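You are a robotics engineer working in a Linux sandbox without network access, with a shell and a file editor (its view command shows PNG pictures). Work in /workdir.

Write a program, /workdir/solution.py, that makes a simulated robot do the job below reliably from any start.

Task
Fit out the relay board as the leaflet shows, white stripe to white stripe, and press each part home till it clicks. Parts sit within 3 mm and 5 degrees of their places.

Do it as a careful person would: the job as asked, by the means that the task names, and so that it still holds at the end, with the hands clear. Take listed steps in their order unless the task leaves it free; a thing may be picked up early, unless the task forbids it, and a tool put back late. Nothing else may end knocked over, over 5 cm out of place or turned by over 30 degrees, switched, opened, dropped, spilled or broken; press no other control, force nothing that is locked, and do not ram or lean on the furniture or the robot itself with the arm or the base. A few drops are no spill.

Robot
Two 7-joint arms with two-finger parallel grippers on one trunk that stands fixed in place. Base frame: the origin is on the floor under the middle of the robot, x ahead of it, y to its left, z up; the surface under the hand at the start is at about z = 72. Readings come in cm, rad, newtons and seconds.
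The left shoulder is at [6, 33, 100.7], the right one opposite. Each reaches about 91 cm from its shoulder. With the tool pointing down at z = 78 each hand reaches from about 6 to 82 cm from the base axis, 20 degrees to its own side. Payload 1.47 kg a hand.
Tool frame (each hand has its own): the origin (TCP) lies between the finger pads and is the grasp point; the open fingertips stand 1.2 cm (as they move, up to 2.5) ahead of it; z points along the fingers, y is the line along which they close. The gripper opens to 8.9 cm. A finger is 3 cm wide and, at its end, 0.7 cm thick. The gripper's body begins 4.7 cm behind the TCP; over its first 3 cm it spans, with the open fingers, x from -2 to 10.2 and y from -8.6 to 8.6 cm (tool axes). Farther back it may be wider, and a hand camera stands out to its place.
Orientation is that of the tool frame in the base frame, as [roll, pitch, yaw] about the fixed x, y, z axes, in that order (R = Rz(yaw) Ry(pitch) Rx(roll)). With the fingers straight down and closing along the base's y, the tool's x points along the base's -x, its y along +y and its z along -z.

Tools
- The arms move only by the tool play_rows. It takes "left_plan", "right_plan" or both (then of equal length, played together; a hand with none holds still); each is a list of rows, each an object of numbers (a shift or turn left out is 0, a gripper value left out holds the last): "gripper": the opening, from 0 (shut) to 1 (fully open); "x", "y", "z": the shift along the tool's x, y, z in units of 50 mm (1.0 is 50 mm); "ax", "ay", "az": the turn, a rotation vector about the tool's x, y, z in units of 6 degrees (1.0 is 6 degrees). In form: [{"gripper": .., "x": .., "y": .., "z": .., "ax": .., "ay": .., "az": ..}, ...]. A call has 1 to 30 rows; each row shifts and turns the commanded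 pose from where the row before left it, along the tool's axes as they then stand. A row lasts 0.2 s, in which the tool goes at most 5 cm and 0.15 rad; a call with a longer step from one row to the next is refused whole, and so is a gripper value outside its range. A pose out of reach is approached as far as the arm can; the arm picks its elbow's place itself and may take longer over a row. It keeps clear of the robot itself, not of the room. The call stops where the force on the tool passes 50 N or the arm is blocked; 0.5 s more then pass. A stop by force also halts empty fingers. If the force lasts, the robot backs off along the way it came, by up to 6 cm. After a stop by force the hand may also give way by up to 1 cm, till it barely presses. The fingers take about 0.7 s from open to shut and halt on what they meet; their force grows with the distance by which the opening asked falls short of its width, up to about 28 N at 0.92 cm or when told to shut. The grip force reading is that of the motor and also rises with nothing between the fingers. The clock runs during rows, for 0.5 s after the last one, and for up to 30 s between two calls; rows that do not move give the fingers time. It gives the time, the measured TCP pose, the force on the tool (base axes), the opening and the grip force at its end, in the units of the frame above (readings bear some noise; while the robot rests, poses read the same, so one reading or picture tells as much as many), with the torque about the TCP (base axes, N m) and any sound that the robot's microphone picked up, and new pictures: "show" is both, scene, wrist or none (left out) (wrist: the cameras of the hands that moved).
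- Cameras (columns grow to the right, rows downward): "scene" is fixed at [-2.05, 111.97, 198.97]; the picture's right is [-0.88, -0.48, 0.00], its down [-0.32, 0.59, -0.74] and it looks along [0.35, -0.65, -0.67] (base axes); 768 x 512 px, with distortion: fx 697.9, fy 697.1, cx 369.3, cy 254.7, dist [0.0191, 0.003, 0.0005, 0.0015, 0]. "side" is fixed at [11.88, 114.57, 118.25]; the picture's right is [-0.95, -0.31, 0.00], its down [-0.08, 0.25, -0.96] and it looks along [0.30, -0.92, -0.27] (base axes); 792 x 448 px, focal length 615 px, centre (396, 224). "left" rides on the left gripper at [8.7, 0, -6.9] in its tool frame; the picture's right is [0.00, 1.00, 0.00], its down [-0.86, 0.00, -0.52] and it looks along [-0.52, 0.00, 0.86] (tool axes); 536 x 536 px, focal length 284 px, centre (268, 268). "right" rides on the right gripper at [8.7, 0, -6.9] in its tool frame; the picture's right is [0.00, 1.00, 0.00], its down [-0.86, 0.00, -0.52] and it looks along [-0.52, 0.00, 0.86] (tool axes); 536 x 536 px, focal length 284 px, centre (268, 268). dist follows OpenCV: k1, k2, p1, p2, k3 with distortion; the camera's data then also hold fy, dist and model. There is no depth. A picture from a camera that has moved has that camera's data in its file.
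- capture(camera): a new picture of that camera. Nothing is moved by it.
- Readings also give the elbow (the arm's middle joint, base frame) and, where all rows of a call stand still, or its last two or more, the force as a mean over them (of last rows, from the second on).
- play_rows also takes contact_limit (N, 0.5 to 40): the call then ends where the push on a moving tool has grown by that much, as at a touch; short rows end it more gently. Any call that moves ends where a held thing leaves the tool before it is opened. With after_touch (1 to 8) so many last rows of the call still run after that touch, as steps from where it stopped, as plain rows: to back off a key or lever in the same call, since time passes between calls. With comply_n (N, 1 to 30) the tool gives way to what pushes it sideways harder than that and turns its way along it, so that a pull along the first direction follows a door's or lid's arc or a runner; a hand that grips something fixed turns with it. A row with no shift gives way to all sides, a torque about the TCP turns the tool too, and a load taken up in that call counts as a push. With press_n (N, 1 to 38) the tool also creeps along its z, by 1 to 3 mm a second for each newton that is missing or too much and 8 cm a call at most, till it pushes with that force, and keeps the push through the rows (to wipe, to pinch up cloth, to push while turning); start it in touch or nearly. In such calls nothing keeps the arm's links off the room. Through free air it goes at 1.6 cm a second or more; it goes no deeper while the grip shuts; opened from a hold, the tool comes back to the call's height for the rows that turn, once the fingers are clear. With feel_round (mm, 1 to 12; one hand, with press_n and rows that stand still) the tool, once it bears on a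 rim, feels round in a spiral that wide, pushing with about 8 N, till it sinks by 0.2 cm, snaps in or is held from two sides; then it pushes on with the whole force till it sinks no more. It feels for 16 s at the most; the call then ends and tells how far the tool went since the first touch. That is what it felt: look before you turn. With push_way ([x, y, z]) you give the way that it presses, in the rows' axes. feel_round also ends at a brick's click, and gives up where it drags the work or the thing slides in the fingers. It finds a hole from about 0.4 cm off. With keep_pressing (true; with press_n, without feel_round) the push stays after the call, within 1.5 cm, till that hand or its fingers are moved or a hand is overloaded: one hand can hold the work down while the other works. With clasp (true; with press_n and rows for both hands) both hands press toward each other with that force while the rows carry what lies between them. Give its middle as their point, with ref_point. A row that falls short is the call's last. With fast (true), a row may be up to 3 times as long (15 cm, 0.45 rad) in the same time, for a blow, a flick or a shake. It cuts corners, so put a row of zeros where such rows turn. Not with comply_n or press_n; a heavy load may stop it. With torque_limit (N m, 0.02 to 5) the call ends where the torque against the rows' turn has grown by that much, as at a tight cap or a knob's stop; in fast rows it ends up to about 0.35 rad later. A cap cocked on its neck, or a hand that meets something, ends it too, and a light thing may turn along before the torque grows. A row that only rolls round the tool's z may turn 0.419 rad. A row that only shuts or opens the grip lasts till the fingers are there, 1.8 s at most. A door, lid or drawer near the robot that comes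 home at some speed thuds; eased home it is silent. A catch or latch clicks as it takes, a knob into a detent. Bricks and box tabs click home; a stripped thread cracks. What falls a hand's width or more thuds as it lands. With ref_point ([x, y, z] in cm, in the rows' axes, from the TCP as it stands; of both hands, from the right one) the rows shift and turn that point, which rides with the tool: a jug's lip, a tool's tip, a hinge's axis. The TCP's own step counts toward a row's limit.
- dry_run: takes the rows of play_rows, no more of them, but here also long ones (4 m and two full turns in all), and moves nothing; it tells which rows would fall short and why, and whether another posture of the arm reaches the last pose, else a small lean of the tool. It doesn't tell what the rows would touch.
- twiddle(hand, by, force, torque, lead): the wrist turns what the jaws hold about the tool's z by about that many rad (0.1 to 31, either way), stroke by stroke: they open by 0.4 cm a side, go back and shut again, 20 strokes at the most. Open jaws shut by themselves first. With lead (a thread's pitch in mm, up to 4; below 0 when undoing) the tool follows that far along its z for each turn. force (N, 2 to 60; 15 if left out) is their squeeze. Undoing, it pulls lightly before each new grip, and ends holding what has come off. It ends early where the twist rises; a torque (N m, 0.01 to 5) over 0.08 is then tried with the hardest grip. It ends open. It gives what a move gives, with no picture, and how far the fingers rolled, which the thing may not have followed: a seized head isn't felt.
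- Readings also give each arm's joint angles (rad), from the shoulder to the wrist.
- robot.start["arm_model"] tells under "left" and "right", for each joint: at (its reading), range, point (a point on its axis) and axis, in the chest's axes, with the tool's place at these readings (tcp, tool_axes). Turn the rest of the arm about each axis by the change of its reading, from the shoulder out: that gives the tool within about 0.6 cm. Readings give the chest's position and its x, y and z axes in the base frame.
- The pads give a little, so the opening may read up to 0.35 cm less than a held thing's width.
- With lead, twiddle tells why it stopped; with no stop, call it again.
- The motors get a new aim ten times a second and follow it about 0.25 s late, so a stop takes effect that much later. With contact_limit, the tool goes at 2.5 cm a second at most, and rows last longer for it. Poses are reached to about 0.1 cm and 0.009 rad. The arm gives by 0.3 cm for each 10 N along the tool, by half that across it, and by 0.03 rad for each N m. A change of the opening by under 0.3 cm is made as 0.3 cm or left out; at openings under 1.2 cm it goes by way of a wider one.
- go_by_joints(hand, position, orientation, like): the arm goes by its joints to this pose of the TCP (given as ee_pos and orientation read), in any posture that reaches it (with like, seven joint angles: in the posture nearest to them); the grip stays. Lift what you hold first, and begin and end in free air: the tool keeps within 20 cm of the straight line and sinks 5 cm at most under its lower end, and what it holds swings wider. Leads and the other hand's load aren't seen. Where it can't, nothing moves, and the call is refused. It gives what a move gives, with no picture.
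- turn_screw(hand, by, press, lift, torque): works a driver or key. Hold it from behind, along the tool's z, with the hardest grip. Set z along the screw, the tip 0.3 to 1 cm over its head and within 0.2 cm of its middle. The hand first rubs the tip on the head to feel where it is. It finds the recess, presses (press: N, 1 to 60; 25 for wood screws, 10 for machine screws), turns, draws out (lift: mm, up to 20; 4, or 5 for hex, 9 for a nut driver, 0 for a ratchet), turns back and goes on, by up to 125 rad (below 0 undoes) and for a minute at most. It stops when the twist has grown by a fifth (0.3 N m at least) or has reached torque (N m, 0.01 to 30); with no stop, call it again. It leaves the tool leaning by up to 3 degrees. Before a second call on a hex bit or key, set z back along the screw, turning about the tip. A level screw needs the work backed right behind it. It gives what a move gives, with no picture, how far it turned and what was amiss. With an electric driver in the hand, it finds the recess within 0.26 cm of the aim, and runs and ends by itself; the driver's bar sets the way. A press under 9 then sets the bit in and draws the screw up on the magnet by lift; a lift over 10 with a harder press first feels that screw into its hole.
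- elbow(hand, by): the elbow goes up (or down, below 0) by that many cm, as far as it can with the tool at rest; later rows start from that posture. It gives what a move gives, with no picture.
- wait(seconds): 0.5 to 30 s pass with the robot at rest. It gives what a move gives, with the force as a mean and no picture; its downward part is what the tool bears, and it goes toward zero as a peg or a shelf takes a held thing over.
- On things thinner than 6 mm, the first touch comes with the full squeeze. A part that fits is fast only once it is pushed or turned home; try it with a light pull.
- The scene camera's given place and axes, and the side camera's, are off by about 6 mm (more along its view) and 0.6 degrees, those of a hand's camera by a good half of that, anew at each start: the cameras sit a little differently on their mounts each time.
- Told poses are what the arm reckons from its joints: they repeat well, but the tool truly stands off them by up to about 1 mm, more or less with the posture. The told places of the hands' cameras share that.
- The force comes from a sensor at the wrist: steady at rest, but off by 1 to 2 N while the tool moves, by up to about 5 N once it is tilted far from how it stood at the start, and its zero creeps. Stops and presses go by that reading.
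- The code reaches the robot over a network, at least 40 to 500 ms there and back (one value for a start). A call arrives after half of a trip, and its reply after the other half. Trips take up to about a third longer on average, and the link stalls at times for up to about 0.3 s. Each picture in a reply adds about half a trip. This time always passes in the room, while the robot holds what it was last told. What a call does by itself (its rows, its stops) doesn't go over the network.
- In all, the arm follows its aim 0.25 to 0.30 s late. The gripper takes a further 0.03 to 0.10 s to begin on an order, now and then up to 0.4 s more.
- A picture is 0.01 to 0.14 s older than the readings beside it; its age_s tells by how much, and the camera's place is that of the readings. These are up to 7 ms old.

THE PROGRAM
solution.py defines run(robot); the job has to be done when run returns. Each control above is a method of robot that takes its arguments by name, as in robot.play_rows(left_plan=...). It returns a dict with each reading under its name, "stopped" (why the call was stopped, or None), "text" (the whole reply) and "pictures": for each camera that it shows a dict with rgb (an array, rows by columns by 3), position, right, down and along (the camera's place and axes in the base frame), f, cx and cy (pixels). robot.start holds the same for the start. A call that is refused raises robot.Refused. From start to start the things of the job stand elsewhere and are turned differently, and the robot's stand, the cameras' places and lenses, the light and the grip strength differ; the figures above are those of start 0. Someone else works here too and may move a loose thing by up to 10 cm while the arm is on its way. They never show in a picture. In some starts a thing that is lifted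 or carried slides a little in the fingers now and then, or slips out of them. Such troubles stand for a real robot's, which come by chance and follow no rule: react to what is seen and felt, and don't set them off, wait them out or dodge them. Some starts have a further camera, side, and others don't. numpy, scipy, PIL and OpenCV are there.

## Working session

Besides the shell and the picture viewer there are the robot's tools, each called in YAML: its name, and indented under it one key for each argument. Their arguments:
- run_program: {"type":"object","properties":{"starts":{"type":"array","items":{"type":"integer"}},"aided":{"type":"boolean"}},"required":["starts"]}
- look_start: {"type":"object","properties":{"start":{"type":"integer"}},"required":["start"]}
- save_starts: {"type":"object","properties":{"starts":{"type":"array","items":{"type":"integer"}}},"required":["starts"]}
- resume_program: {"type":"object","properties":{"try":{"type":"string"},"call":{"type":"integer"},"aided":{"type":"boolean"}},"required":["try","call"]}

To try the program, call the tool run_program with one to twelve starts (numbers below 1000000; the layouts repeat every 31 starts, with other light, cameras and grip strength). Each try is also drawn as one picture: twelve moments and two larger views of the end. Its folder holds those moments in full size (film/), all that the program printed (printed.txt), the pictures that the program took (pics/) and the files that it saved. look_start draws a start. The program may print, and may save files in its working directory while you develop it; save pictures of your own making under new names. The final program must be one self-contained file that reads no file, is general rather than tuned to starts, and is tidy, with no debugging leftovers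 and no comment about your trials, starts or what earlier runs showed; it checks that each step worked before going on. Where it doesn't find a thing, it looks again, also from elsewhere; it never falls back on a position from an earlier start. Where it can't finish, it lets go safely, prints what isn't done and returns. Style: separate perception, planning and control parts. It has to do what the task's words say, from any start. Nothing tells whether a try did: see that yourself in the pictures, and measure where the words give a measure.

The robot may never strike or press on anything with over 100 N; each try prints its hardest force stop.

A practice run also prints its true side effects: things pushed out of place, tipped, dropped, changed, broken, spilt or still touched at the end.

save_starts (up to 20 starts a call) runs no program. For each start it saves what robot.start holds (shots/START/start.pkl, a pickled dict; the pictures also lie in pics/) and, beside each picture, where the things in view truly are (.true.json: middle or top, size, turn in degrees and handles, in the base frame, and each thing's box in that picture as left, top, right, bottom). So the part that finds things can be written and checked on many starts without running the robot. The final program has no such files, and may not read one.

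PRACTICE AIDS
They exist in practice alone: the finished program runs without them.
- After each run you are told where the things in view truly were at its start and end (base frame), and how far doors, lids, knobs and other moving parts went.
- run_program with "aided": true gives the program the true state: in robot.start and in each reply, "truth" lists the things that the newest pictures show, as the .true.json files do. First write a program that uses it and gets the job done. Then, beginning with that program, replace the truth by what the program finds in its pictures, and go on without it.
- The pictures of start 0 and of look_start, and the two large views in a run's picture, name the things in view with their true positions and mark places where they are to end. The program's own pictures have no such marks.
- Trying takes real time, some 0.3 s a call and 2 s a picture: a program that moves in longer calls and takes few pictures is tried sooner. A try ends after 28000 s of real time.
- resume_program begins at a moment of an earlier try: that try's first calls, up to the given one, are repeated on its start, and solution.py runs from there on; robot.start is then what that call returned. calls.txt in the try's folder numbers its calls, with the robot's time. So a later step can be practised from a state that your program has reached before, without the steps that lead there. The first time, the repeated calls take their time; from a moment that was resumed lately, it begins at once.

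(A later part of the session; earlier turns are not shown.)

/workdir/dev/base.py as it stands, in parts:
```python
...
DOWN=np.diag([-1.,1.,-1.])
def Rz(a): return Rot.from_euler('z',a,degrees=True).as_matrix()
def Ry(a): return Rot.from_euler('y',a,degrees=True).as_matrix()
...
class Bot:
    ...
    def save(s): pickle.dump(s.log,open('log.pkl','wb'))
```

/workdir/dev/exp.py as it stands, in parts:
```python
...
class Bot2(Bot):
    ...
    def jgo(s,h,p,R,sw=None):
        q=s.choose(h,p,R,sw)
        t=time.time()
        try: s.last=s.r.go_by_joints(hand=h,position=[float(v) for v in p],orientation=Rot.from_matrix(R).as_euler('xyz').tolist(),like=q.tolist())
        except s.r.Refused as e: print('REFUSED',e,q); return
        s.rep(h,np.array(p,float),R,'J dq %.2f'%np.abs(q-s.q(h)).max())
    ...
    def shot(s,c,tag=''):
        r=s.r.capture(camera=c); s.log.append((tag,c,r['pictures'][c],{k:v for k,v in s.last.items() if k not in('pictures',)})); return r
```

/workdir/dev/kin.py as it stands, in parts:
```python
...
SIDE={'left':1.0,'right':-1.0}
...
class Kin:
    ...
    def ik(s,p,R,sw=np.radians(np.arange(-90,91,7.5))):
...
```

View /workdir/dev/a.png

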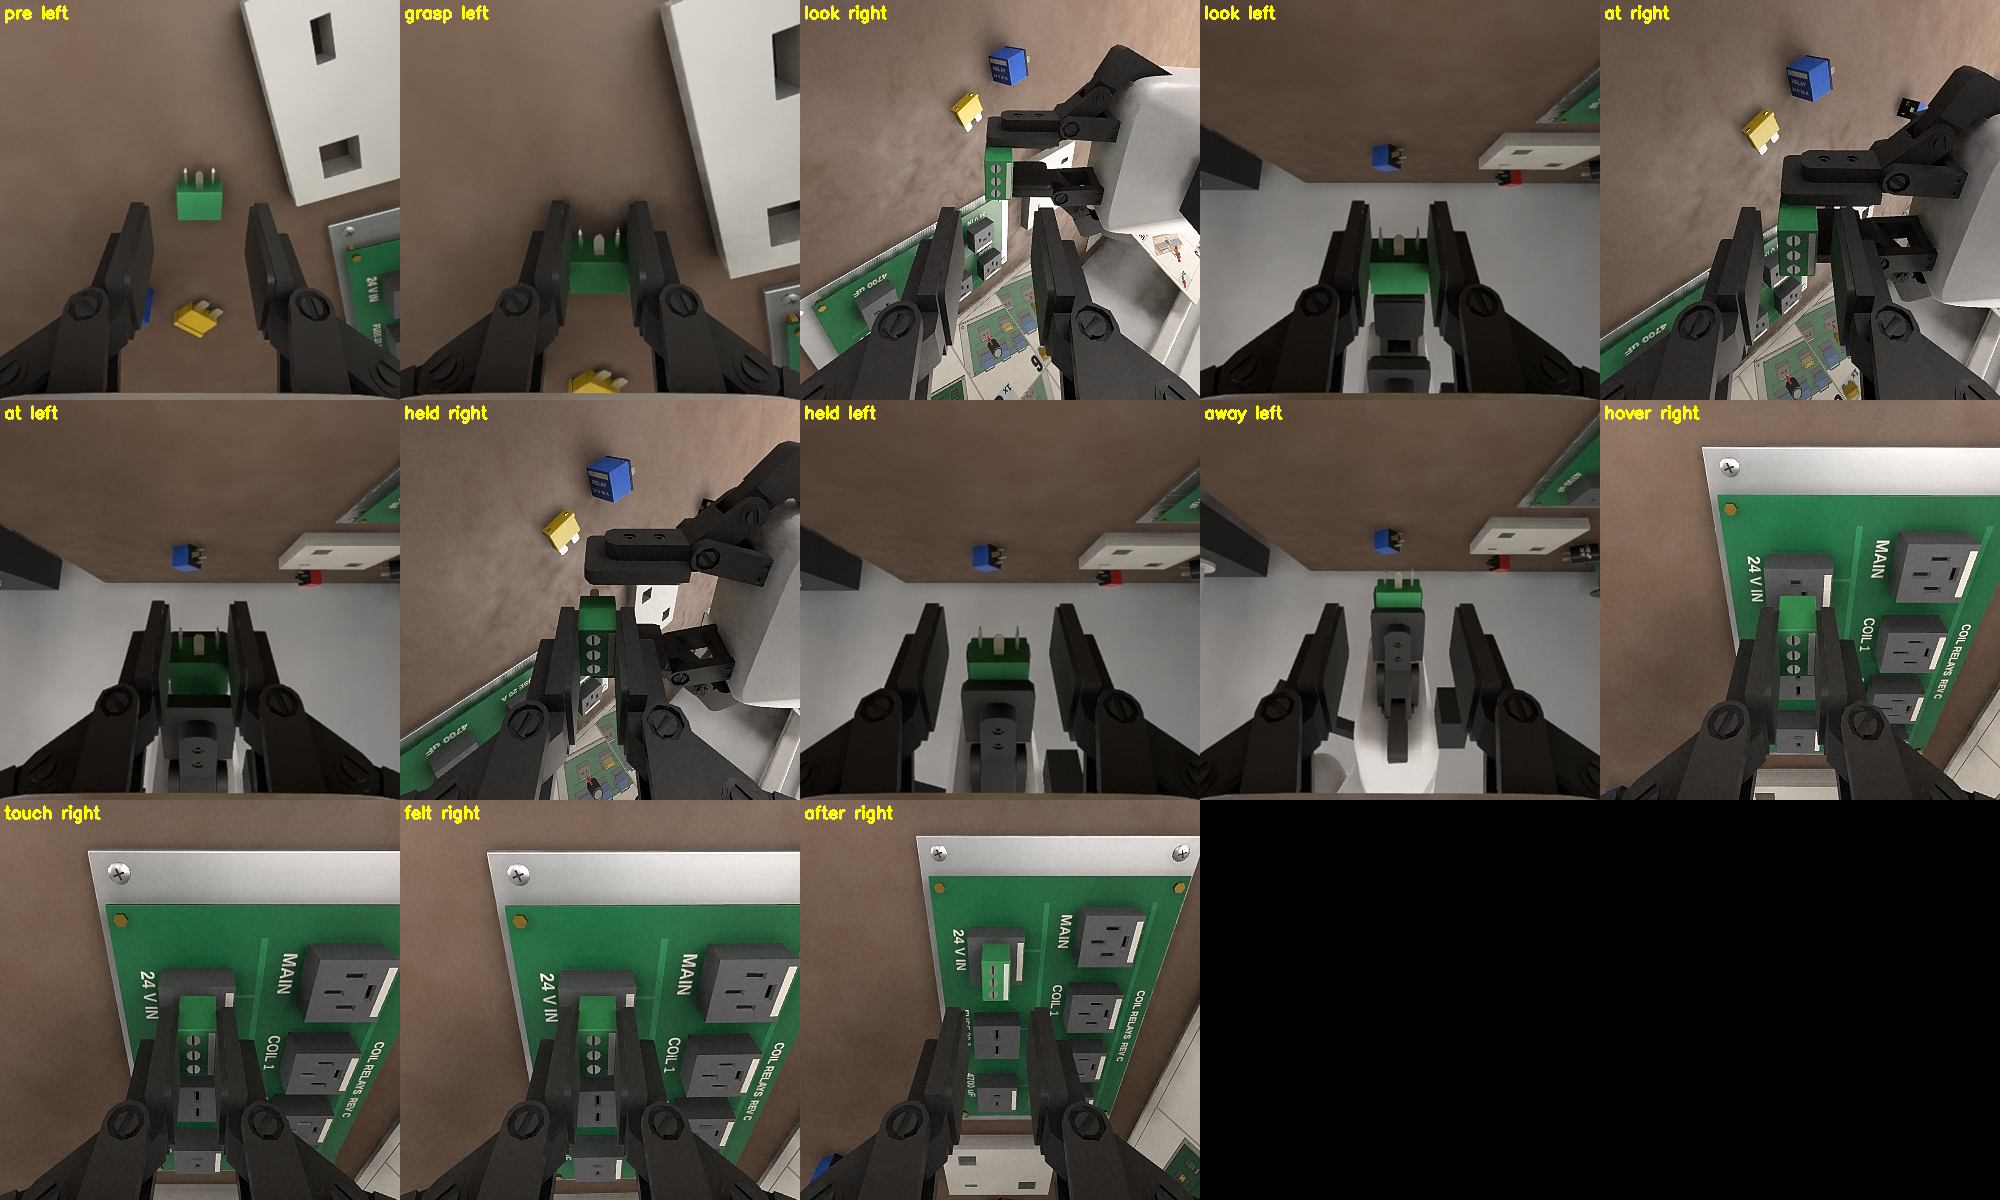

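View /workdir/dev/b.png

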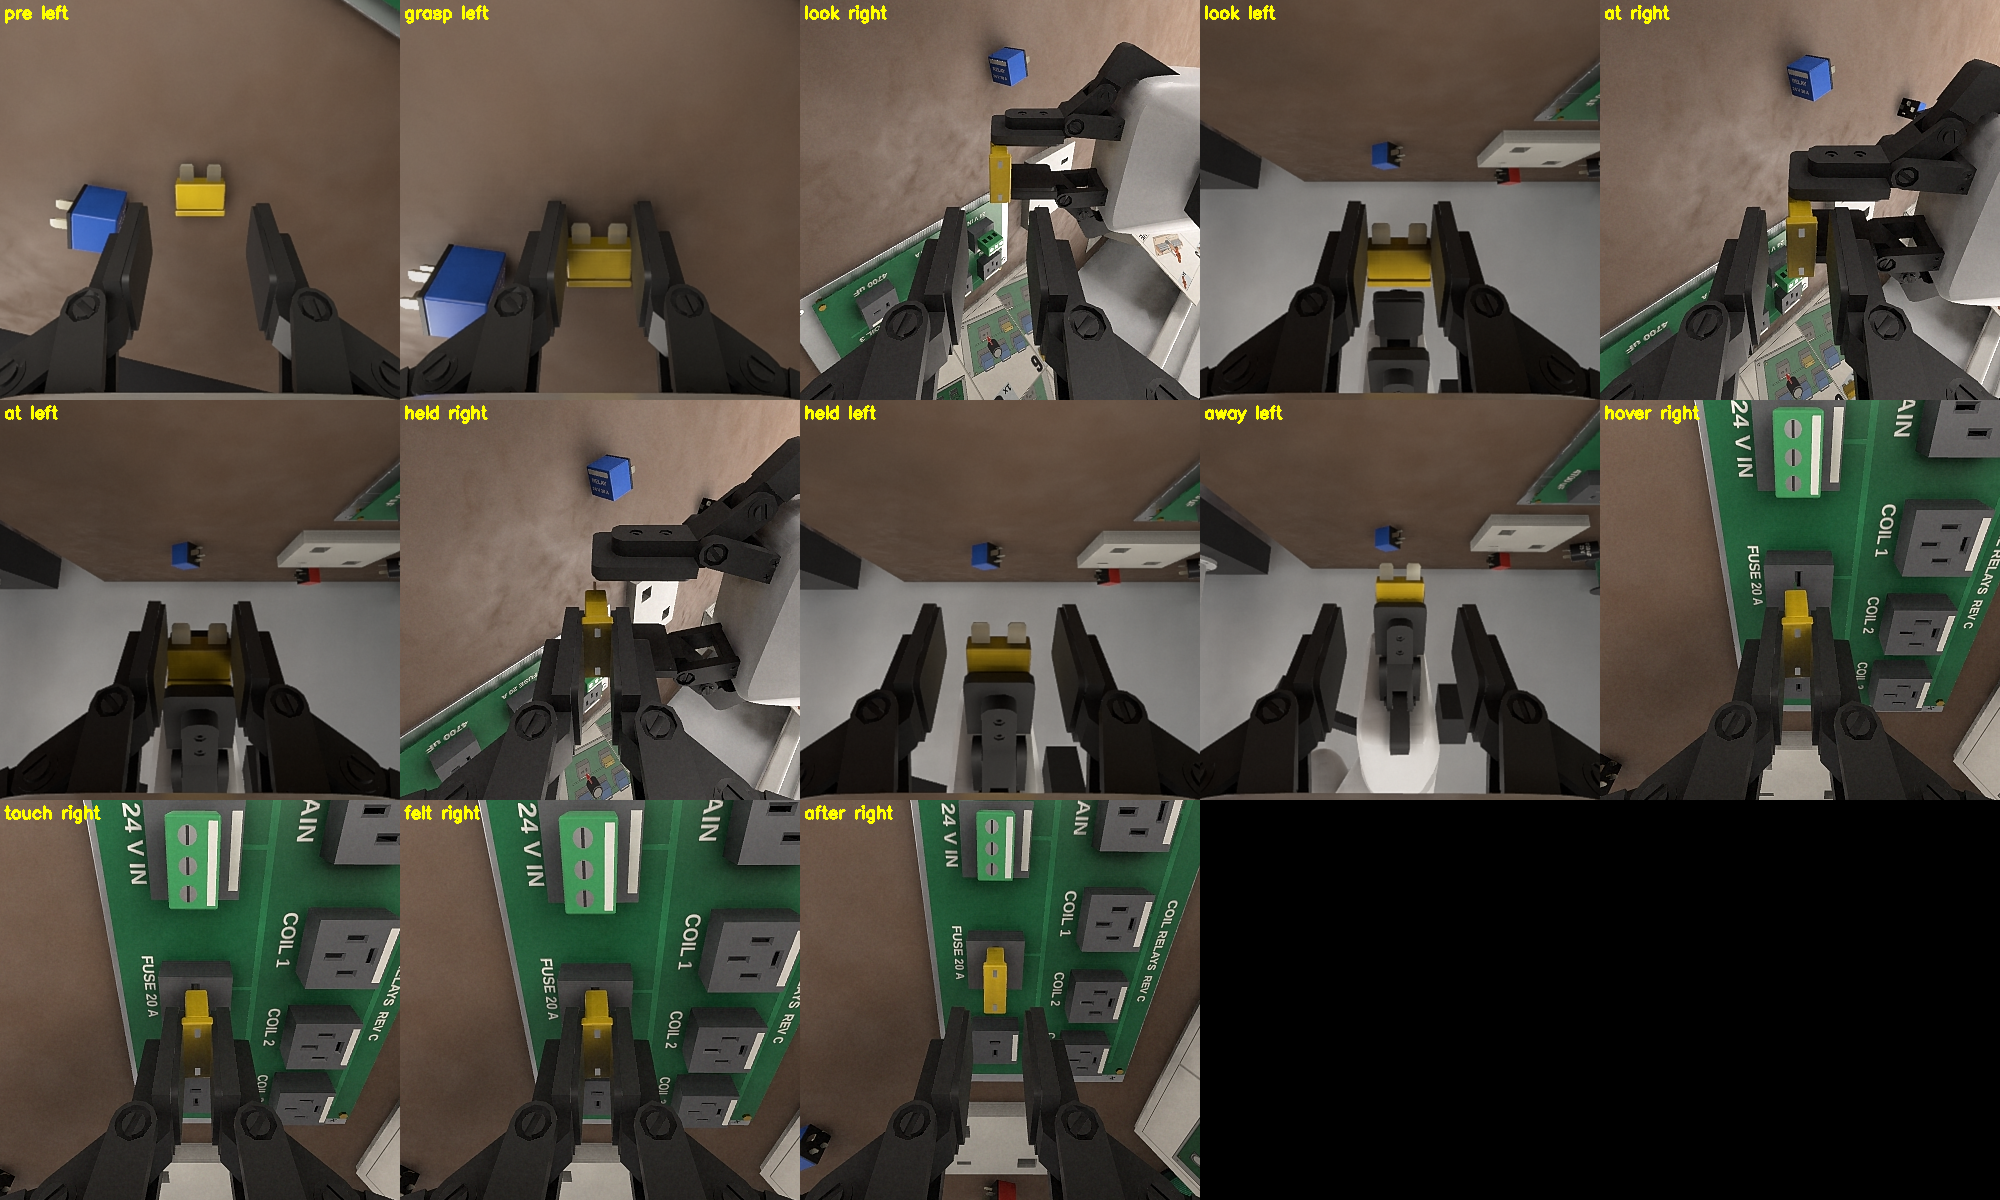

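```bash
cd /workdir; cat > solution.py <<'E'
import sys; sys.path.insert(0,'/workdir/dev')
from exp import *
def view(P,yaw,tilt,dist,ahead=-18):
    R=Rz(yaw)@Ry(tilt)@DOWN
    a=np.radians(31.1+ahead); d=np.array([-np.sin(a),0,np.cos(a)])
    return np.array(P)-R@(np.array([8.7,0,-6.9])+dist*d),R
def run(robot):
    b=Bot2(robot)
    for h in SIDE: b.log.append(('start',h,robot.start['pictures'][h],{k:v for k,v in robot.start.items() if k!='pictures'}))
    H=[t['centre'] for t in robot.start['truth'] if 'holder' in t['name']]
    n=[t['name'] for t in robot.start['truth'] if 'holder' in t['name']][0]
    B=np.array([H[0][0]+3.3,H[0][1]+(22.5 if 'right' in n else -22.5),74.6]); b.wall=B[1]-48.4; print(B)
    def look(h,P,yaw,tilt,dist,tag,ahead=-18):
        p,R=view(P,yaw,tilt,dist,ahead)
        q,w=b.k[h].ik(p,R)
        if not len(q): print('no ik',P,yaw,tilt,p); return
        b.jgo(h,p,R); b.shot(h,tag)
    b.jgo('right',[36,-28,99],Rz(-30)@DOWN,-15)
    for h in SIDE:
        s=SIDE[h]
        look(h,B+[-22,s*22,-2],s*30,15,36,'survey',-15)
        look(h,B+[0,s*30,-2],s*40,0,36,'survey',-15)
        look(h,B+[2,s*22,-2],-s*40,0,34,'survey',-15)
        look(h,B+[0,s*3,0],0,-15,26,'board',-12)
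        look(h,B+[0,s*3,0],-s*90,10,22,'board',-5)
        look(h,B+[-2,s*4,0],s*90,0,24,'board',-8)
        look(h,B+[-3,s*4,0],-s*165,0,20,'board',-15)
        look(h,B+[-20,s*3,-2],-s*90,0,30,'survey',-15)
        if h=='right':
            for yaw in (30,-40,100):
                c=[t['centre'] for t in robot.capture(camera='scene').get('truth',[])+robot.start['truth'] if 'capac' in t['name']]
                if c and c[0][0]<73 and c[0][1]>b.wall+14: look(h,np.array(c[0]),yaw,-10,18,'cap',-3)
        b.jgo(h,[36,s*28,99],Rz(-s*40)@DOWN)
    b.save()
E
```

```text
(no output)
```

run_program:
  starts: [1,2,3,6,7,9,10,12,15,17,20,21]
  aided: true

```text
start 1: the program ran to its end; ended at 81 s after 44 calls; force stops 0; side effects: none; picture: runs/008_start1/film.png
truly, at the start (base frame, cm): red relay middle [68.9, -17.9, 73.4], turned -8.0 degrees; blue relay middle [65.2, 11.3, 73.9], turned 90.0 degrees; blue relay middle [70.2, 13.1, 73.5], turned 82.0 degrees; blue relay middle [63.8, -38.3, 73.4], turned 52.0 degrees; terminal block middle [45.9, -2.4, 72.7], turned 65.0 degrees; yellow fuse middle [70.6, 2.8, 72.8], turned 121.0 degrees; large capacitor middle [61.4, -17.3, 73.5], turned -84.0 degrees; left parts holder middle [58.0, 20.5, 72.8], turned -90.0 degrees; right parts holder middle [58.0, -24.5, 72.8], turned -90.0 degrees; new coil middle [56.5, 42.5, 74.5], turned -65.0 degrees
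truly, at the end (base frame, cm): red relay middle [68.9, -17.9, 73.4], turned -8.0 degrees; blue relay middle [65.2, 11.3, 73.9], turned 90.0 degrees; blue relay middle [70.2, 13.1, 73.5], turned 82.0 degrees; blue relay middle [63.8, -38.3, 73.4], turned 52.0 degrees; terminal block middle [45.9, -2.4, 72.7], turned 65.0 degrees; yellow fuse middle [70.6, 2.8, 72.8], turned 121.0 degrees; large capacitor middle [61.4, -17.3, 73.5], turned -84.0 degrees; right parts holder middle [58.0, -24.5, 72.8], turned -90.0 degrees; left parts holder middle [58.0, 20.5, 72.8], turned -90.0 degrees; new coil middle [56.5, 42.5, 74.5], turned -65.0 degrees
-0.78 -2.09  1.63 -0.73  1.17  1.27] sw 38 miny -3.5 
J dq 0.03 l t 27.4 [41.3   0.62 94.52] e [-0.04  0.03 -0.02] r [-0.11 -0.21 -0.1 ] F [0.1, 0.0, -0.1] w 8.88 q [ 2.52 -0.33 -1.67  2.04 -0.37  1.1   2.59] sw 20 miny -3.9 
J dq 0.08 l t 30.5 [36. 28. 99.] e [-0.02  0.01 -0.01] r [-0.23  0.05 -0.31] F [0.2, 0.1, 0.2] w 8.88 q [ 0.65 -0.65 -0.4   2.5  -0.24  1.26  2.84] sw 19 miny 19.3 
J dq 0.06 r t 31.9 [ 44.43 -26.96  99.68] e [-0.03 -0.01  0.01] r [ 0.08 -0.03 -0.02] F [0.1, -0.1, -0.2] w 8.88 q [-0.68 -0.15  0.7   2.05  0.23  1.44 -2.67] sw -7 miny -43.6 
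J dq 0.05 r t 34.7 [ 60.32 -31.18 100.29] e [0.01 0.03 0.02] r [-0.23  0.04  0.09] F [0.1, 0.1, -0.2] w 8.88 q [-2.21 -0.43  2.04  1.64  0.39  1.32 -2.67] sw -25 miny -43.7 
J dq 0.02 r t 41.2 [ 62.74 -24.47  98.37] e [-0.01  0.04 -0.01] r [-0.07 -0.06 -0.09] F [0.0, -0.1, -0.3] w 8.88 q [-2.2  -0.57  2.08  1.52  0.5   1.35  2.28] sw -31 miny -43.7 
J dq 0.02 r t 48.0 [56.91 -5.   91.72] e [-0.   -0.01 -0.03] r [-0.09 -0.01 -0.23] F [-0.1, -0.1, -0.1] w 8.88 q [-1.7  -0.46  2.13  1.91  0.37  0.77 -2.85] sw -23 miny -40.0 
J dq 0.09 r t 54.2 [61.3  -3.73 87.43] e [-0.01  0.03 -0.01] r [-0.08  0.2   0.07] F [-0.1, -0.1, 0.0] w 8.88 q [-2.09 -0.86  2.32  1.29  0.45  1.29  1.84] sw -35 miny -42.9 
J dq 0.05 r t 58.9 [59.3  -5.28 89.78] e [-0.02  0.05  0.01] r [-0.11 -0.02 -0.1 ] F [0.1, 0.1, 0.1] w 8.88 q [-2.09 -0.63  2.39  1.55  0.45  1.15 -1.36] sw -24 miny -43.0 
J dq 0.07 r t 61.9 [55.25 -5.18 86.92] e [-0.01  0.   -0.03] r [ 0.    0.36 -0.01] F [-0.2, -0.1, -0.2] w 8.88 q [-1.91 -0.59  2.28  1.75  0.52  1.05  0.44] sw -26 miny -41.7 
J dq 0.01 r t 64.5 [41.3  -4.62 94.52] e [-0.03 -0.01 -0.04] r [-0.11 -0.03  0.1 ] F [-0.2, -0.1, -0.5] w 8.88 q [-0.91 -0.47  1.44  2.12  0.51  1.15  1.85] sw -30 miny -34.1 
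J dq 0.08 r t 66.9 [ 60.24 -17.97  82.38] e [-0.06  0.   -0.06] r [-0.02  0.22 -0.16] F [-0.3, 0.0, -0.1] w 8.88 q [-2.07 -0.59  2.25  1.97  0.77  0.74  2.37] sw -26 miny -42.8 
J dq 0.03 r t 73.3 [ 60.37 -16.44  82.38] e [-0.02  0.07 -0.  ] r [ 0.05 -0.08 -0.18] F [0.2, -0.1, -0.3] w 8.88 q [-2.1  -0.6   2.36  1.9   0.39  0.74 -2.35] sw -24 miny -43.0 
J dq 0.09 r t 78.4 [ 61.63 -18.62  82.38] e [0.04 0.01 0.02] r [ 0.09 -0.01  0.18] F [-0.4, 0.2, -0.1] w 8.88 q [-2.3  -0.68  2.35  1.74  0.76  1.04  1.12] sw -27 miny -44.3 
J dq 0.01 r t 81.4 [ 36. -28.  99.] e [-0.04 -0.03 -0.04] r [ 0.   -0.15  0.31] F [-0.1, -0.2, -0.2] w 8.88 q [-0.54 -0.72  0.56  2.5   0.38  1.3   2.24] sw -30 miny -35.4

start 2: the program ran to its end; ended at 82 s after 44 calls; force stops 0; side effects: none; picture: runs/008_start2/film.png
truly, at the start (base frame, cm): red relay middle [47.2, -12.8, 73.4], turned 57.0 degrees; blue relay middle [51.1, 11.1, 73.4], turned 27.0 degrees; blue relay middle [71.2, -14.6, 73.9], turned -90.0 degrees; blue relay middle [52.1, 3.5, 73.4], turned -149.0 degrees; terminal block middle [53.4, -3.1, 72.7], turned -37.0 degrees; yellow fuse middle [73.1, 34.2, 72.5], turned -157.0 degrees; large capacitor middle [44.3, -5.3, 73.5], turned 141.0 degrees; right parts holder middle [63.0, -24.5, 72.8], turned -90.0 degrees; left parts holder middle [63.0, 20.5, 72.8], turned -90.0 degrees; new coil middle [61.5, 42.5, 74.5], turned -65.0 degrees
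truly, at the end (base frame, cm): red relay middle [47.2, -12.8, 73.4], turned 57.0 degrees; blue relay middle [51.1, 11.1, 73.4], turned 27.0 degrees; blue relay middle [71.2, -14.6, 73.9], turned -90.0 degrees; blue relay middle [52.1, 3.5, 73.4], turned -149.0 degrees; terminal block middle [53.4, -3.1, 72.7], turned -37.0 degrees; yellow fuse middle [73.1, 34.2, 72.5], turned -157.0 degrees; large capacitor middle [44.3, -5.3, 73.5], turned 141.0 degrees; right parts holder middle [63.0, -24.5, 72.8], turned -90.0 degrees; new coil middle [61.5, 42.5, 74.5], turned -65.0 degrees; left parts holder middle [63.0, 20.5, 72.8], turned -90.0 degrees
.3, 0.0, 0.1] w 8.88 q [ 2.99 -0.93 -2.08  1.39 -0.82  1.29  1.23] sw 46 miny -3.5 
J dq 0.02 l t 27.1 [46.3   0.62 94.52] e [ 0.02 -0.01  0.02] r [ 0.11 -0.09  0.01] F [0.6, 0.3, -0.2] w 8.88 q [ 2.77 -0.41 -1.95  1.87 -0.42  1.15  2.54] sw 23 miny -4.0 
J dq 0.08 l t 30.5 [36. 28. 99.] e [0.01 0.01 0.01] r [-0.05 -0.11  0.2 ] F [0.1, -0.2, 0.0] w 8.88 q [ 0.65 -0.65 -0.39  2.5  -0.25  1.26  2.85] sw 19 miny 19.3 
J dq 0.08 r t 32.3 [ 49.43 -26.96  99.68] e [ 0.02  0.05 -0.02] r [-0.01  0.02 -0.17] F [0.2, 0.2, 0.3] w 8.88 q [-0.02  0.05  0.08  1.87  0.14  1.44 -2.58] sw 0 miny -46.3 
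J dq 0.05 r t 34.2 [ 65.32 -31.18 100.29] e [ 0.   -0.06  0.03] r [0.04 0.19 0.2 ] F [0.0, 0.3, -0.3] w 8.88 q [ 0.55  0.51 -0.72  1.37  0.33  1.38 -2.62] sw -21 miny -39.9 
J dq 0.00 r t 41.0 [ 67.74 -24.47  98.37] e [ 0.01 -0.   -0.05] r [-0.07 -0.06  0.03] F [0.1, 0.1, -0.3] w 8.88 q [ 0.56  0.63 -0.65  1.24  0.37  1.39  2.38] sw -23 miny -37.8 
J dq 0.09 r t 47.9 [61.91 -5.   91.72] e [-0.    0.01 -0.03] r [ 0.09 -0.13  0.05] F [-0.4, 0.0, -0.3] w 8.88 q [ 1.1   0.51 -0.72  1.72  0.29  0.8  -2.83] sw -19 miny -35.4 
J dq 0.01 r t 54.4 [66.3  -3.73 87.43] e [0.01 0.01 0.01] r [ 0.03  0.03 -0.02] F [-0.1, -0.1, -0.3] w 8.88 q [ 0.74  0.96 -0.48  0.94  0.24  1.39  1.95] sw -23 miny -33.1 
J dq 0.05 r t 59.2 [64.3  -5.28 89.78] e [ 0.01  0.01 -0.04] r [-0.17  0.02  0.01] F [0.1, -0.6, -0.3] w 8.88 q [ 0.79  0.74 -0.53  1.28  0.37  1.22 -1.32] sw -20 miny -33.4 
J dq 0.01 r t 62.3 [60.25 -5.18 86.92] e [ 0.05 -0.03 -0.02] r [0.12 0.09 0.16] F [0.0, 0.2, 0.0] w 8.88 q [ 0.98  0.67 -0.67  1.53  0.45  1.1   0.46] sw -23 miny -34.5 
J dq 0.02 r t 65.0 [46.3  -4.62 94.52] e [ 0.02 -0.02  0.04] r [-0.11  0.03 -0.01] F [0.0, 0.1, 0.0] w 8.88 q [ 1.83  0.35 -1.34  1.97  0.38  1.11  1.91] sw -21 miny -41.1 
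J dq 0.00 r t 67.4 [43.14 -5.97 82.38] e [-0.03 -0.05 -0.05] r [-0.04 -0.12 -0.19] F [-0.7, -0.1, -0.1] w 8.88 q [ 1.93  0.41 -1.26  2.39  0.71  0.56  2.75] sw -22 miny -41.8 
J dq 0.08 r t 74.0 [43.27 -4.44 82.38] e [-0.03  0.03 -0.03] r [-0.25  0.1  -0.07] F [-0.6, -0.4, 0.1] w 8.88 q [ 1.74  0.4  -1.04  2.25  0.27  0.68 -1.91] sw -20 miny -40.3 
J dq 0.03 r t 79.0 [44.53 -6.62 82.38] e [0.01 0.05 0.04] r [ 0.01 -0.2  -0.02] F [-0.3, -0.3, 0.2] w 8.88 q [ 1.63  0.4  -1.11  2.25  0.77  0.79  1.38] sw -21 miny -39.5 
J dq 0.08 r t 81.7 [ 36. -28.  99.] e [0.04 0.03 0.02] r [ 0.08 -0.23  0.08] F [0.1, 0.3, 0.1] w 8.88 q [ 2.52  0.76 -2.52  2.49  0.43  1.33  2.19] sw -34 miny -45.5

start 3: the program ran to its end; ended at 111 s after 44 calls; force stops 0; side effects: none; picture: runs/008_start3/film.png
truly, at the start (base frame, cm): red relay middle [69.1, -22.0, 73.4], turned -85.0 degrees; blue relay middle [48.5, 2.3, 73.4], turned 161.0 degrees; blue relay middle [37.0, 19.3, 73.4], turned 126.0 degrees; blue relay middle [48.8, -10.3, 73.4], turned 148.0 degrees; terminal block middle [53.3, 11.6, 73.1], turned -79.0 degrees; yellow fuse middle [71.2, -7.7, 72.5], turned 166.0 degrees; large capacitor middle [63.6, -17.0, 73.5], turned -98.0 degrees; left parts holder middle [58.0, 20.5, 72.8], turned -90.0 degrees; right parts holder middle [58.0, -24.5, 72.8], turned -90.0 degrees; new coil middle [56.5, 42.5, 74.5], turned -65.0 degrees
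truly, at the end (base frame, cm): red relay middle [69.1, -22.0, 73.4], turned -85.0 degrees; blue relay middle [48.5, 2.3, 73.4], turned 161.0 degrees; blue relay middle [37.0, 19.3, 73.4], turned 126.0 degrees; blue relay middle [48.8, -10.3, 73.4], turned 148.0 degrees; terminal block middle [53.3, 11.6, 73.1], turned -79.0 degrees; yellow fuse middle [71.2, -7.7, 72.5], turned 166.0 degrees; large capacitor middle [63.6, -17.0, 73.5], turned -98.0 degrees; right parts holder middle [58.0, -24.5, 72.8], turned -90.0 degrees; left parts holder middle [58.0, 20.5, 72.8], turned -90.0 degrees; new coil middle [56.5, 42.5, 74.5], turned -65.0 degrees
 0.17  0.53  0.48  1.67 -0.29  1.01  1.02] sw 14 miny -4.0 
J dq 0.07 l t 42.5 [41.3   0.62 94.52] e [ 0.03 -0.01 -0.03] r [ 0.11 -0.09 -0.1 ] F [0.3, -0.2, -0.2] w 8.88 q [-0.59  0.29  1.43  2.03 -0.33  1.09  2.56] sw 18 miny -4.0 
J dq 0.06 l t 46.4 [36. 28. 99.] e [-0.03  0.    0.04] r [ 0.08 -0.22 -0.03] F [0.1, -0.2, -0.1] w 8.88 q [-2.35  0.69  2.64  2.5  -0.33  1.29  2.93] sw 26 miny 20.1 
J dq 0.07 r t 48.4 [ 44.43 -26.96  99.68] e [ 0.02 -0.01 -0.04] r [-0.28 -0.09 -0.06] F [-0.3, -0.1, -0.1] w 8.88 q [-0.67 -0.15  0.69  2.05  0.23  1.44 -2.66] sw -7 miny -43.7 
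J dq 0.04 r t 52.0 [ 60.32 -31.18 100.29] e [0.   0.08 0.01] r [ 0.02  0.06 -0.03] F [0.2, 0.4, 0.0] w 8.88 q [-2.21 -0.42  2.04  1.64  0.39  1.32 -2.67] sw -24 miny -43.7 
J dq 0.03 r t 59.4 [ 62.74 -24.47  98.37] e [-0.    0.06  0.03] r [-0.18  0.07  0.2 ] F [0.0, 0.1, 0.2] w 8.88 q [-2.19 -0.57  2.07  1.52  0.5   1.35  2.28] sw -31 miny -43.7 
J dq 0.02 r t 67.2 [56.91 -5.   91.72] e [-0.    0.    0.03] r [ 0.09  0.1  -0.13] F [-0.2, -0.1, -0.1] w 8.88 q [-1.7  -0.46  2.13  1.91  0.37  0.77 -2.85] sw -23 miny -40.0 
J dq 0.08 r t 74.5 [61.3  -3.73 87.43] e [ 0.04  0.   -0.05] r [ 0.03  0.2  -0.1 ] F [-0.1, 0.3, 0.1] w 8.88 q [-2.09 -0.86  2.33  1.29  0.45  1.29  1.85] sw -34 miny -42.9 
J dq 0.06 r t 80.2 [59.3  -5.28 89.78] e [-0.01  0.03 -0.04] r [-0.11  0.03 -0.1 ] F [-0.4, 0.2, 0.0] w 8.88 q [-2.08 -0.64  2.38  1.54  0.46  1.15 -1.37] sw -25 miny -42.9 
J dq 0.07 r t 84.3 [55.25 -5.18 86.92] e [ 0.02 -0.05  0.03] r [ 0.12  0.09 -0.13] F [-0.1, 0.1, 0.1] w 8.88 q [-1.91 -0.59  2.28  1.76  0.52  1.04  0.45] sw -26 miny -41.7 
J dq 0.00 r t 87.9 [41.3  -4.62 94.52] e [-0.03  0.05 -0.  ] r [ 0.    0.02 -0.01] F [0.0, 0.0, -0.1] w 8.88 q [-0.91 -0.47  1.44  2.12  0.51  1.15  1.85] sw -30 miny -34.1 
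J dq 0.05 r t 91.9 [ 62.44 -17.67  82.38] e [ 0.04 -0.04 -0.05] r [-0.13  0.16 -0.18] F [0.1, -0.2, 0.1] w 8.88 q [-2.18 -0.62  2.35  1.88  0.72  0.75  2.4 ] sw -25 miny -43.6 
J dq 0.02 r t 99.8 [ 62.57 -16.14  82.38] e [-0.   -0.    0.06] r [-0.12 -0.01 -0.04] F [-0.1, 0.0, 0.0] w 8.88 q [-2.19 -0.64  2.43  1.8   0.36  0.77 -2.33] sw -23 miny -43.6 
J dq 0.10 r t 106.3 [ 63.83 -18.32  82.38] e [-0.   -0.04  0.03] r [ 0.04 -0.08 -0.12] F [-0.4, 0.0, 0.1] w 8.88 q [-2.37 -0.73  2.4   1.63  0.75  1.07  1.15] sw -27 miny -44.7 
J dq 0.01 r t 110.4 [ 36. -28.  99.] e [-0.05  0.   -0.01] r [0.07 0.06 0.31] F [0.0, 0.0, -0.1] w 8.88 q [-0.54 -0.72  0.56  2.49  0.38  1.31  2.24] sw -30 miny -35.4

start 6: the program ran to its end; ended at 79 s after 42 calls; force stops 0; side effects: none; picture: runs/008_start6/film.png
truly, at the start (base frame, cm): red relay middle [71.0, -21.9, 73.4], turned 19.0 degrees; blue relay middle [71.8, 13.1, 73.4], turned 121.0 degrees; blue relay middle [42.4, 4.2, 73.4], turned 9.0 degrees; blue relay middle [42.2, -15.6, 73.4], turned -74.0 degrees; terminal block middle [48.6, -0.8, 72.7], turned -26.0 degrees; yellow fuse middle [40.6, 20.2, 72.5], turned 126.0 degrees; large capacitor middle [56.9, -25.8, 73.9], turned -78.0 degrees; left parts holder middle [58.0, 10.5, 72.8], turned -90.0 degrees; new coil middle [56.5, 32.5, 74.5], turned -65.0 degrees; right parts holder middle [58.0, -34.5, 72.8], turned -90.0 degrees
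truly, at the end (base frame, cm): red relay middle [71.0, -21.9, 73.4], turned 19.0 degrees; blue relay middle [71.8, 13.1, 73.4], turned 121.0 degrees; blue relay middle [42.4, 4.2, 73.4], turned 9.0 degrees; blue relay middle [42.2, -15.6, 73.4], turned -74.0 degrees; terminal block middle [48.6, -0.8, 72.7], turned -26.0 degrees; yellow fuse middle [40.6, 20.2, 72.5], turned 126.0 degrees; large capacitor middle [56.9, -25.8, 73.9], turned -78.0 degrees; new coil middle [56.5, 32.5, 74.5], turned -65.0 degrees; right parts holder middle [58.0, -34.5, 72.8], turned -90.0 degrees; star knob middle [56.2, 55.0, 80.3], turned -90.0 degrees; left parts holder middle [58.0, 10.5, 72.8], turned -90.0 degrees; coil clamp middle [61.5, 55.0, 79.9], turned -90.0 degrees; burnt coil middle [61.5, 55.0, 76.1], turned -90.0 degrees; star knob middle [66.8, 55.0, 80.3], turned -90.0 degrees
0.58  1.31 -0.43  1.18  1.2 ] sw 23 miny -13.6 
J dq 0.06 l t 26.8 [41.3  -9.38 94.52] e [-0.01 -0.03  0.04] r [-0.11  0.03  0.13] F [-0.4, 0.3, 0.1] w 8.88 q [ 0.3   0.35  0.67  1.73 -0.24  1.14  2.61] sw 13 miny -13.9 
J dq 0.00 l t 29.1 [36. 28. 99.] e [-0.01  0.04 -0.03] r [-0.03  0.1   0.2 ] F [0.2, 0.1, 0.0] w 8.88 q [ 0.55 -0.62 -0.31  2.5  -0.19  1.25  2.8 ] sw 15 miny 18.8 
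J dq 0.01 r t 30.7 [ 44.43 -36.96  99.68] e [-0.   -0.04  0.  ] r [ 0.12  0.27 -0.05] F [-0.2, 0.3, 0.0] w 8.88 q [-0.17 -0.09  0.01  2.03  0.1   1.46 -2.8 ] sw -0 miny -46.9 
J dq 0.01 r t 32.2 [ 60.32 -41.18 100.29] e [-0.01  0.06 -0.06] r [-0.14  0.34  0.09] F [-0.3, 0.0, 0.2] w 8.88 q [-0.15  0.26  0.01  1.62 -0.01  1.27 -2.59] sw 0 miny -48.4 
J dq 0.03 r t 38.8 [ 62.74 -34.47  98.37] e [-0.02 -0.01 -0.04] r [-0.07 -0.06  0.14] F [-0.1, -0.1, -0.3] w 8.88 q [ 0.    0.32 -0.03  1.58  0.01  1.24  2.41] sw -1 miny -46.7 
J dq 0.04 r t 45.5 [ 56.91 -15.    91.72] e [-0.03 -0.02 -0.02] r [-0.09 -0.3  -0.12] F [0.0, 0.2, 0.0] w 8.88 q [ 0.33  0.13  0.04  2.12 -0.17  0.65 -2.65] sw 0 miny -43.0 
J dq 0.00 r t 51.5 [ 61.3  -13.73  87.43] e [ 0.01 -0.04 -0.02] r [-0.08  0.09  0.09] F [-0.2, -0.1, 0.0] w 8.88 q [ 0.92  0.63 -0.68  1.58  0.24  1.11  1.79] sw -22 miny -34.2 
J dq 0.07 r t 56.2 [ 59.3  -15.28  89.78] e [ 0.    0.02 -0.03] r [-0.    0.09  0.13] F [-0.1, 0.1, 0.0] w 8.88 q [ 0.98  0.49 -0.78  1.75  0.39  1.06 -1.51] sw -20 miny -34.5 
J dq 0.04 r t 59.3 [ 55.25 -15.18  86.92] e [-0.02 -0.02 -0.01] r [ 0.17 -0.16 -0.01] F [-0.1, 0.2, 0.0] w 8.88 q [ 1.18  0.45 -0.92  1.96  0.44  0.95  0.3 ] sw -21 miny -36.0 
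J dq 0.06 r t 61.8 [ 41.3  -14.62  94.52] e [-0.04  0.03  0.02] r [ 0.11 -0.21 -0.07] F [-0.3, 0.3, 0.0] w 8.88 q [ 2.35  0.57 -2.01  2.3   0.56  1.17  1.59] sw -34 miny -44.6 
J dq 0.00 r t 64.2 [ 55.74 -26.47  82.78] e [0.02 0.   0.03] r [ 0.03  0.12 -0.1 ] F [-0.1, -0.4, 0.0] w 8.88 q [ 1.25  0.56 -1.19  2.19  0.91  0.76  2.09] sw -30 miny -36.4 
J dq 0.08 r t 70.7 [ 55.87 -24.94  82.78] e [-0.02 -0.05 -0.04] r [-0.05  0.08  0.07] F [-0.2, 0.0, -0.3] w 8.88 q [ 1.25  0.53 -1.08  2.17  0.53  0.67 -2.6 ] sw -27 miny -36.5 
J dq 0.01 r t 75.9 [ 57.13 -27.12  82.78] e [ 0.02 -0.06  0.03] r [-0.05  0.08  0.09] F [0.1, -0.1, -0.2] w 8.88 q [ 0.83  0.51 -0.86  1.98  0.69  0.96  0.98] sw -22 miny -36.0 
J dq 0.00 r t 78.5 [ 36. -28.  99.] e [-0.07 -0.03  0.  ] r [-0.07 -0.06 -0.2 ] F [-0.2, 0.1, 0.2] w 8.88 q [-0.4  -0.67  0.46  2.5   0.29  1.27  2.33] sw -23 miny -38.5

start 7: the program ran to its end; ended at 93 s after 42 calls; force stops 0; side effects: none; picture: runs/008_start7/film.png
truly, at the start (base frame, cm): red relay middle [48.8, -20.1, 73.4], turned 23.0 degrees; blue relay middle [49.8, 15.3, 73.4], turned -132.0 degrees; blue relay middle [52.4, -10.1, 73.7], turned 180.0 degrees; blue relay middle [60.4, -30.3, 73.9], turned -90.0 degrees; terminal block middle [69.0, 15.7, 72.7], turned 118.0 degrees; yellow fuse middle [53.5, -3.6, 72.9], turned -72.0 degrees; large capacitor middle [43.2, -22.2, 73.5], turned -82.0 degrees; right parts holder middle [58.0, -39.5, 72.8], turned -90.0 degrees; left parts holder middle [58.0, 5.5, 72.8], turned -90.0 degrees; new coil middle [56.5, 27.5, 74.5], turned -65.0 degrees
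truly, at the end (base frame, cm): red relay middle [48.8, -20.1, 73.4], turned 23.0 degrees; blue relay middle [49.8, 15.3, 73.4], turned -132.0 degrees; blue relay middle [52.4, -10.1, 73.7], turned 180.0 degrees; blue relay middle [60.4, -30.3, 73.9], turned -90.0 degrees; terminal block middle [69.0, 15.7, 72.7], turned 118.0 degrees; yellow fuse middle [53.5, -3.6, 72.9], turned -72.0 degrees; large capacitor middle [43.2, -22.2, 73.5], turned -82.0 degrees; new coil middle [56.5, 27.5, 74.5], turned -65.0 degrees; star knob middle [56.2, 50.0, 80.3], turned -90.0 degrees; right parts holder middle [58.0, -39.5, 72.8], turned -90.0 degrees; coil clamp middle [61.5, 50.0, 79.9], turned -90.0 degrees; burnt coil middle [61.5, 50.0, 76.1], turned -90.0 degrees; left parts holder middle [58.0, 5.5, 72.8], turned -90.0 degrees; star knob middle [66.8, 50.0, 80.3], turned -90.0 degrees
25 -13.82  86.92] e [0.05 0.03 0.01] r [0.09 0.02 0.3 ] F [0.2, -0.1, 0.1] w 8.88 q [ 0.58  0.88  0.32  1.06 -0.26  1.24  1.14] sw 14 miny -18.4 
REFUSED it found no way there; nothing moved [ 0.5   0.48  0.55  1.53 -0.26  1.2   2.66]
J dq 0.00 l t 36.5 [36. 28. 99.] e [-0.05  0.02 -0.02] r [-0.18 -0.07 -0.08] F [0.1, -0.2, 0.0] w 8.88 q [ 0.55 -0.63 -0.32  2.51 -0.19  1.25  2.79] sw 15 miny 18.9 
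J dq 0.02 r t 39.0 [ 44.43 -41.96  99.68] e [-0.01  0.03  0.04] r [-0.02  0.03  0.12] F [0.1, -0.3, 0.2] w 8.88 q [-0.29 -0.06  0.02  1.99  0.07  1.46 -2.9 ] sw -0 miny -49.8 
J dq 0.02 r t 41.7 [ 60.32 -46.18 100.29] e [-0.07 -0.    0.02] r [0.   0.15 0.09] F [-0.3, -0.3, 0.1] w 8.88 q [-0.26  0.28  0.02  1.58 -0.01  1.28 -2.68] sw 0 miny -50.8 
J dq 0.07 r t 49.6 [ 62.74 -39.47  98.37] e [-0.05 -0.04 -0.02] r [ 0.09 -0.07 -0.03] F [0.2, -0.4, 0.0] w 8.88 q [-0.06  0.33 -0.07  1.57  0.02  1.24  2.31] sw -1 miny -47.7 
J dq 0.14 r t 56.8 [ 56.91 -20.    91.72] e [ 0.01  0.   -0.03] r [-0.09  0.1   0.07] F [-0.1, -0.6, 0.2] w 8.88 q [ 0.13  0.09  0.14  2.17 -0.14  0.64 -2.77] sw 1 miny -44.6 
J dq 0.02 r t 63.5 [ 61.3  -18.73  87.43] e [ 0.   -0.03  0.01] r [-0.14  0.2   0.18] F [0.3, -0.7, -0.1] w 8.88 q [ 0.33  0.47 -0.02  1.68 -0.18  1.06  1.97] sw -1 miny -40.5 
J dq 0.03 r t 68.7 [ 59.3  -20.28  89.78] e [0.02 0.01 0.07] r [-0.11 -0.03 -0.1 ] F [-0.1, -0.7, -0.2] w 8.88 q [ 0.21  0.33  0.03  1.83 -0.01  0.99 -1.32] sw 1 miny -43.2 
J dq 0.05 r t 72.1 [ 55.25 -20.18  86.92] e [-0.05 -0.03 -0.05] r [-0.01 -0.12 -0.01] F [0.3, -0.4, 0.1] w 8.88 q [ 0.3   0.24 -0.05  2.04  0.02  0.86  0.51] sw -1 miny -43.0 
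J dq 0.01 r t 75.1 [ 41.3  -19.62  94.52] e [-0.02 -0.02 -0.03] r [ 0.   -0.09  0.22] F [0.0, -0.6, 0.0] w 8.88 q [ 0.35 -0.29  0.01  2.4   0.    1.02  1.93] sw -0 miny -47.1 
J dq 0.07 r t 78.0 [ 42.04 -22.87  82.38] e [-0.02 -0.09 -0.03] r [-0.07  0.06 -0.01] F [0.4, -0.2, 0.0] w 8.88 q [ 0.2  -0.14  0.07  2.72  0.14  0.39  2.77] sw -1 miny -45.7 
J dq 0.03 r t 84.9 [ 42.17 -21.34  82.38] e [ 0.01 -0.02  0.01] r [-0.01  0.13 -0.1 ] F [0.0, -0.1, 0.1] w 8.88 q [ 0.39 -0.08 -0.03  2.62 -0.31  0.53 -1.82] sw 0 miny -45.2 
J dq 0.02 r t 90.2 [ 43.43 -23.52  82.38] e [-0.    0.02 -0.04] r [ 0.23 -0.17 -0.14] F [0.1, -0.5, 0.1] w 8.88 q [ 0.2  -0.02 -0.02  2.53  0.3   0.64  1.34] sw 0 miny -45.6 
J dq 0.00 r t 92.7 [ 36. -28.  99.] e [-0.01 -0.02  0.  ] r [0.11 0.01 0.03] F [0.4, -0.3, -0.4] w 8.88 q [-0.39 -0.67  0.45  2.5   0.29  1.27  2.33] sw -22 miny -38.7

start 9: the program ran to its end; ended at 84 s after 44 calls; force stops 0; side effects: none; picture: runs/008_start9/film.png
truly, at the start (base frame, cm): red relay middle [71.4, -38.6, 73.4], turned -158.0 degrees; blue relay middle [47.5, 11.0, 73.4], turned -121.0 degrees; blue relay middle [46.2, 32.5, 73.4], turned 109.0 degrees; blue relay middle [52.5, -3.6, 73.4], turned -168.0 degrees; terminal block middle [49.5, 2.2, 72.7], turned 172.0 degrees; yellow fuse middle [66.4, 10.6, 73.0], turned 179.0 degrees; large capacitor middle [70.3, -14.9, 73.9], turned -177.0 degrees; right parts holder middle [63.0, -24.5, 72.8], turned -90.0 degrees; left parts holder middle [63.0, 20.5, 72.8], turned -90.0 degrees; new coil middle [61.5, 42.5, 74.5], turned -65.0 degrees
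truly, at the end (base frame, cm): red relay middle [71.4, -38.6, 73.4], turned -158.0 degrees; blue relay middle [47.5, 11.0, 73.4], turned -121.0 degrees; blue relay middle [46.2, 32.5, 73.4], turned 109.0 degrees; blue relay middle [52.5, -3.6, 73.4], turned -168.0 degrees; terminal block middle [49.5, 2.2, 72.7], turned 172.0 degrees; yellow fuse middle [66.4, 10.6, 73.0], turned 179.0 degrees; large capacitor middle [70.3, -14.9, 73.9], turned -177.0 degrees; right parts holder middle [63.0, -24.5, 72.8], turned -90.0 degrees; new coil middle [61.5, 42.5, 74.5], turned -65.0 degrees; left parts holder middle [63.0, 20.5, 72.8], turned -90.0 degrees
0.2, -0.1] w 8.9 q [ 0.11  0.71  0.59  1.43 -0.41  1.12  1.02] sw 22 miny -3.7 
J dq 0.06 l t 32.9 [46.3   0.62 94.52] e [-0.02 -0.01 -0.  ] r [-0.17  0.09 -0.1 ] F [-0.1, -0.2, 0.2] w 8.9 q [ 0.17  0.2   0.55  1.89 -0.12  1.08  2.33] sw 7 miny -4.3 
J dq 0.00 l t 34.9 [36. 28. 99.] e [-0.03  0.03 -0.06] r [ 0.16 -0.13  0.09] F [-0.1, -0.2, -0.1] w 8.9 q [ 0.55 -0.63 -0.31  2.51 -0.2   1.25  2.8 ] sw 15 miny 18.8 
J dq 0.07 r t 36.5 [ 49.43 -26.96  99.68] e [ 0.01  0.02 -0.02] r [-0.13 -0.05  0.02] F [-0.7, 0.0, -0.3] w 8.9 q [-0.    0.05  0.07  1.87  0.14  1.44 -2.59] sw 0 miny -46.3 
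J dq 0.04 r t 38.2 [ 65.32 -31.18 100.29] e [ 0.01 -0.04 -0.02] r [ 0.07 -0.06  0.2 ] F [0.0, 0.2, -0.6] w 8.9 q [ 0.56  0.51 -0.73  1.38  0.34  1.38 -2.62] sw -21 miny -39.7 
J dq 0.02 r t 44.6 [ 67.74 -24.47  98.37] e [-0.   -0.01  0.  ] r [-0.17  0.15 -0.03] F [0.0, 0.1, -0.2] w 8.9 q [ 0.55  0.62 -0.63  1.24  0.35  1.4   2.39] sw -22 miny -38.1 
J dq 0.10 r t 51.3 [61.91 -5.   91.72] e [-0.02  0.05 -0.01] r [-0.09  0.1   0.18] F [0.2, 0.1, 0.0] w 8.9 q [ 1.09  0.51 -0.7   1.72  0.27  0.8  -2.82] sw -19 miny -35.3 
J dq 0.01 r t 57.5 [66.3  -3.73 87.43] e [ 0.04  0.01 -0.  ] r [ 0.09 -0.03 -0.01] F [0.1, 0.1, 0.0] w 8.9 q [ 0.73  0.96 -0.47  0.94  0.23  1.38  1.95] sw -22 miny -33.1 
J dq 0.04 r t 62.1 [64.3  -5.28 89.78] e [-0.04  0.02 -0.06] r [-0.11 -0.09  0.01] F [0.1, 0.2, -0.3] w 8.9 q [ 0.8   0.74 -0.54  1.28  0.38  1.22 -1.32] sw -21 miny -33.4 
J dq 0.01 r t 65.0 [60.25 -5.18 86.92] e [-0.03 -0.02  0.04] r [ 0.09 -0.02 -0.01] F [0.3, 0.3, 0.1] w 8.9 q [ 0.98  0.66 -0.66  1.54  0.44  1.09  0.47] sw -23 miny -34.5 
J dq 0.02 r t 67.4 [46.3  -4.62 94.52] e [-0.03 -0.   -0.  ] r [ 0.11 -0.21 -0.3 ] F [0.5, 0.2, 0.3] w 8.9 q [ 1.85  0.35 -1.35  1.98  0.38  1.11  1.91] sw -21 miny -41.2 
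J dq 0.02 r t 69.6 [ 69.14 -15.57  82.78] e [0.   0.07 0.04] r [-0.02  0.22  0.02] F [-0.1, 0.3, -0.6] w 8.9 q [ 0.72  0.76 -0.61  1.54  0.61  0.85  2.52] sw -23 miny -33.0 
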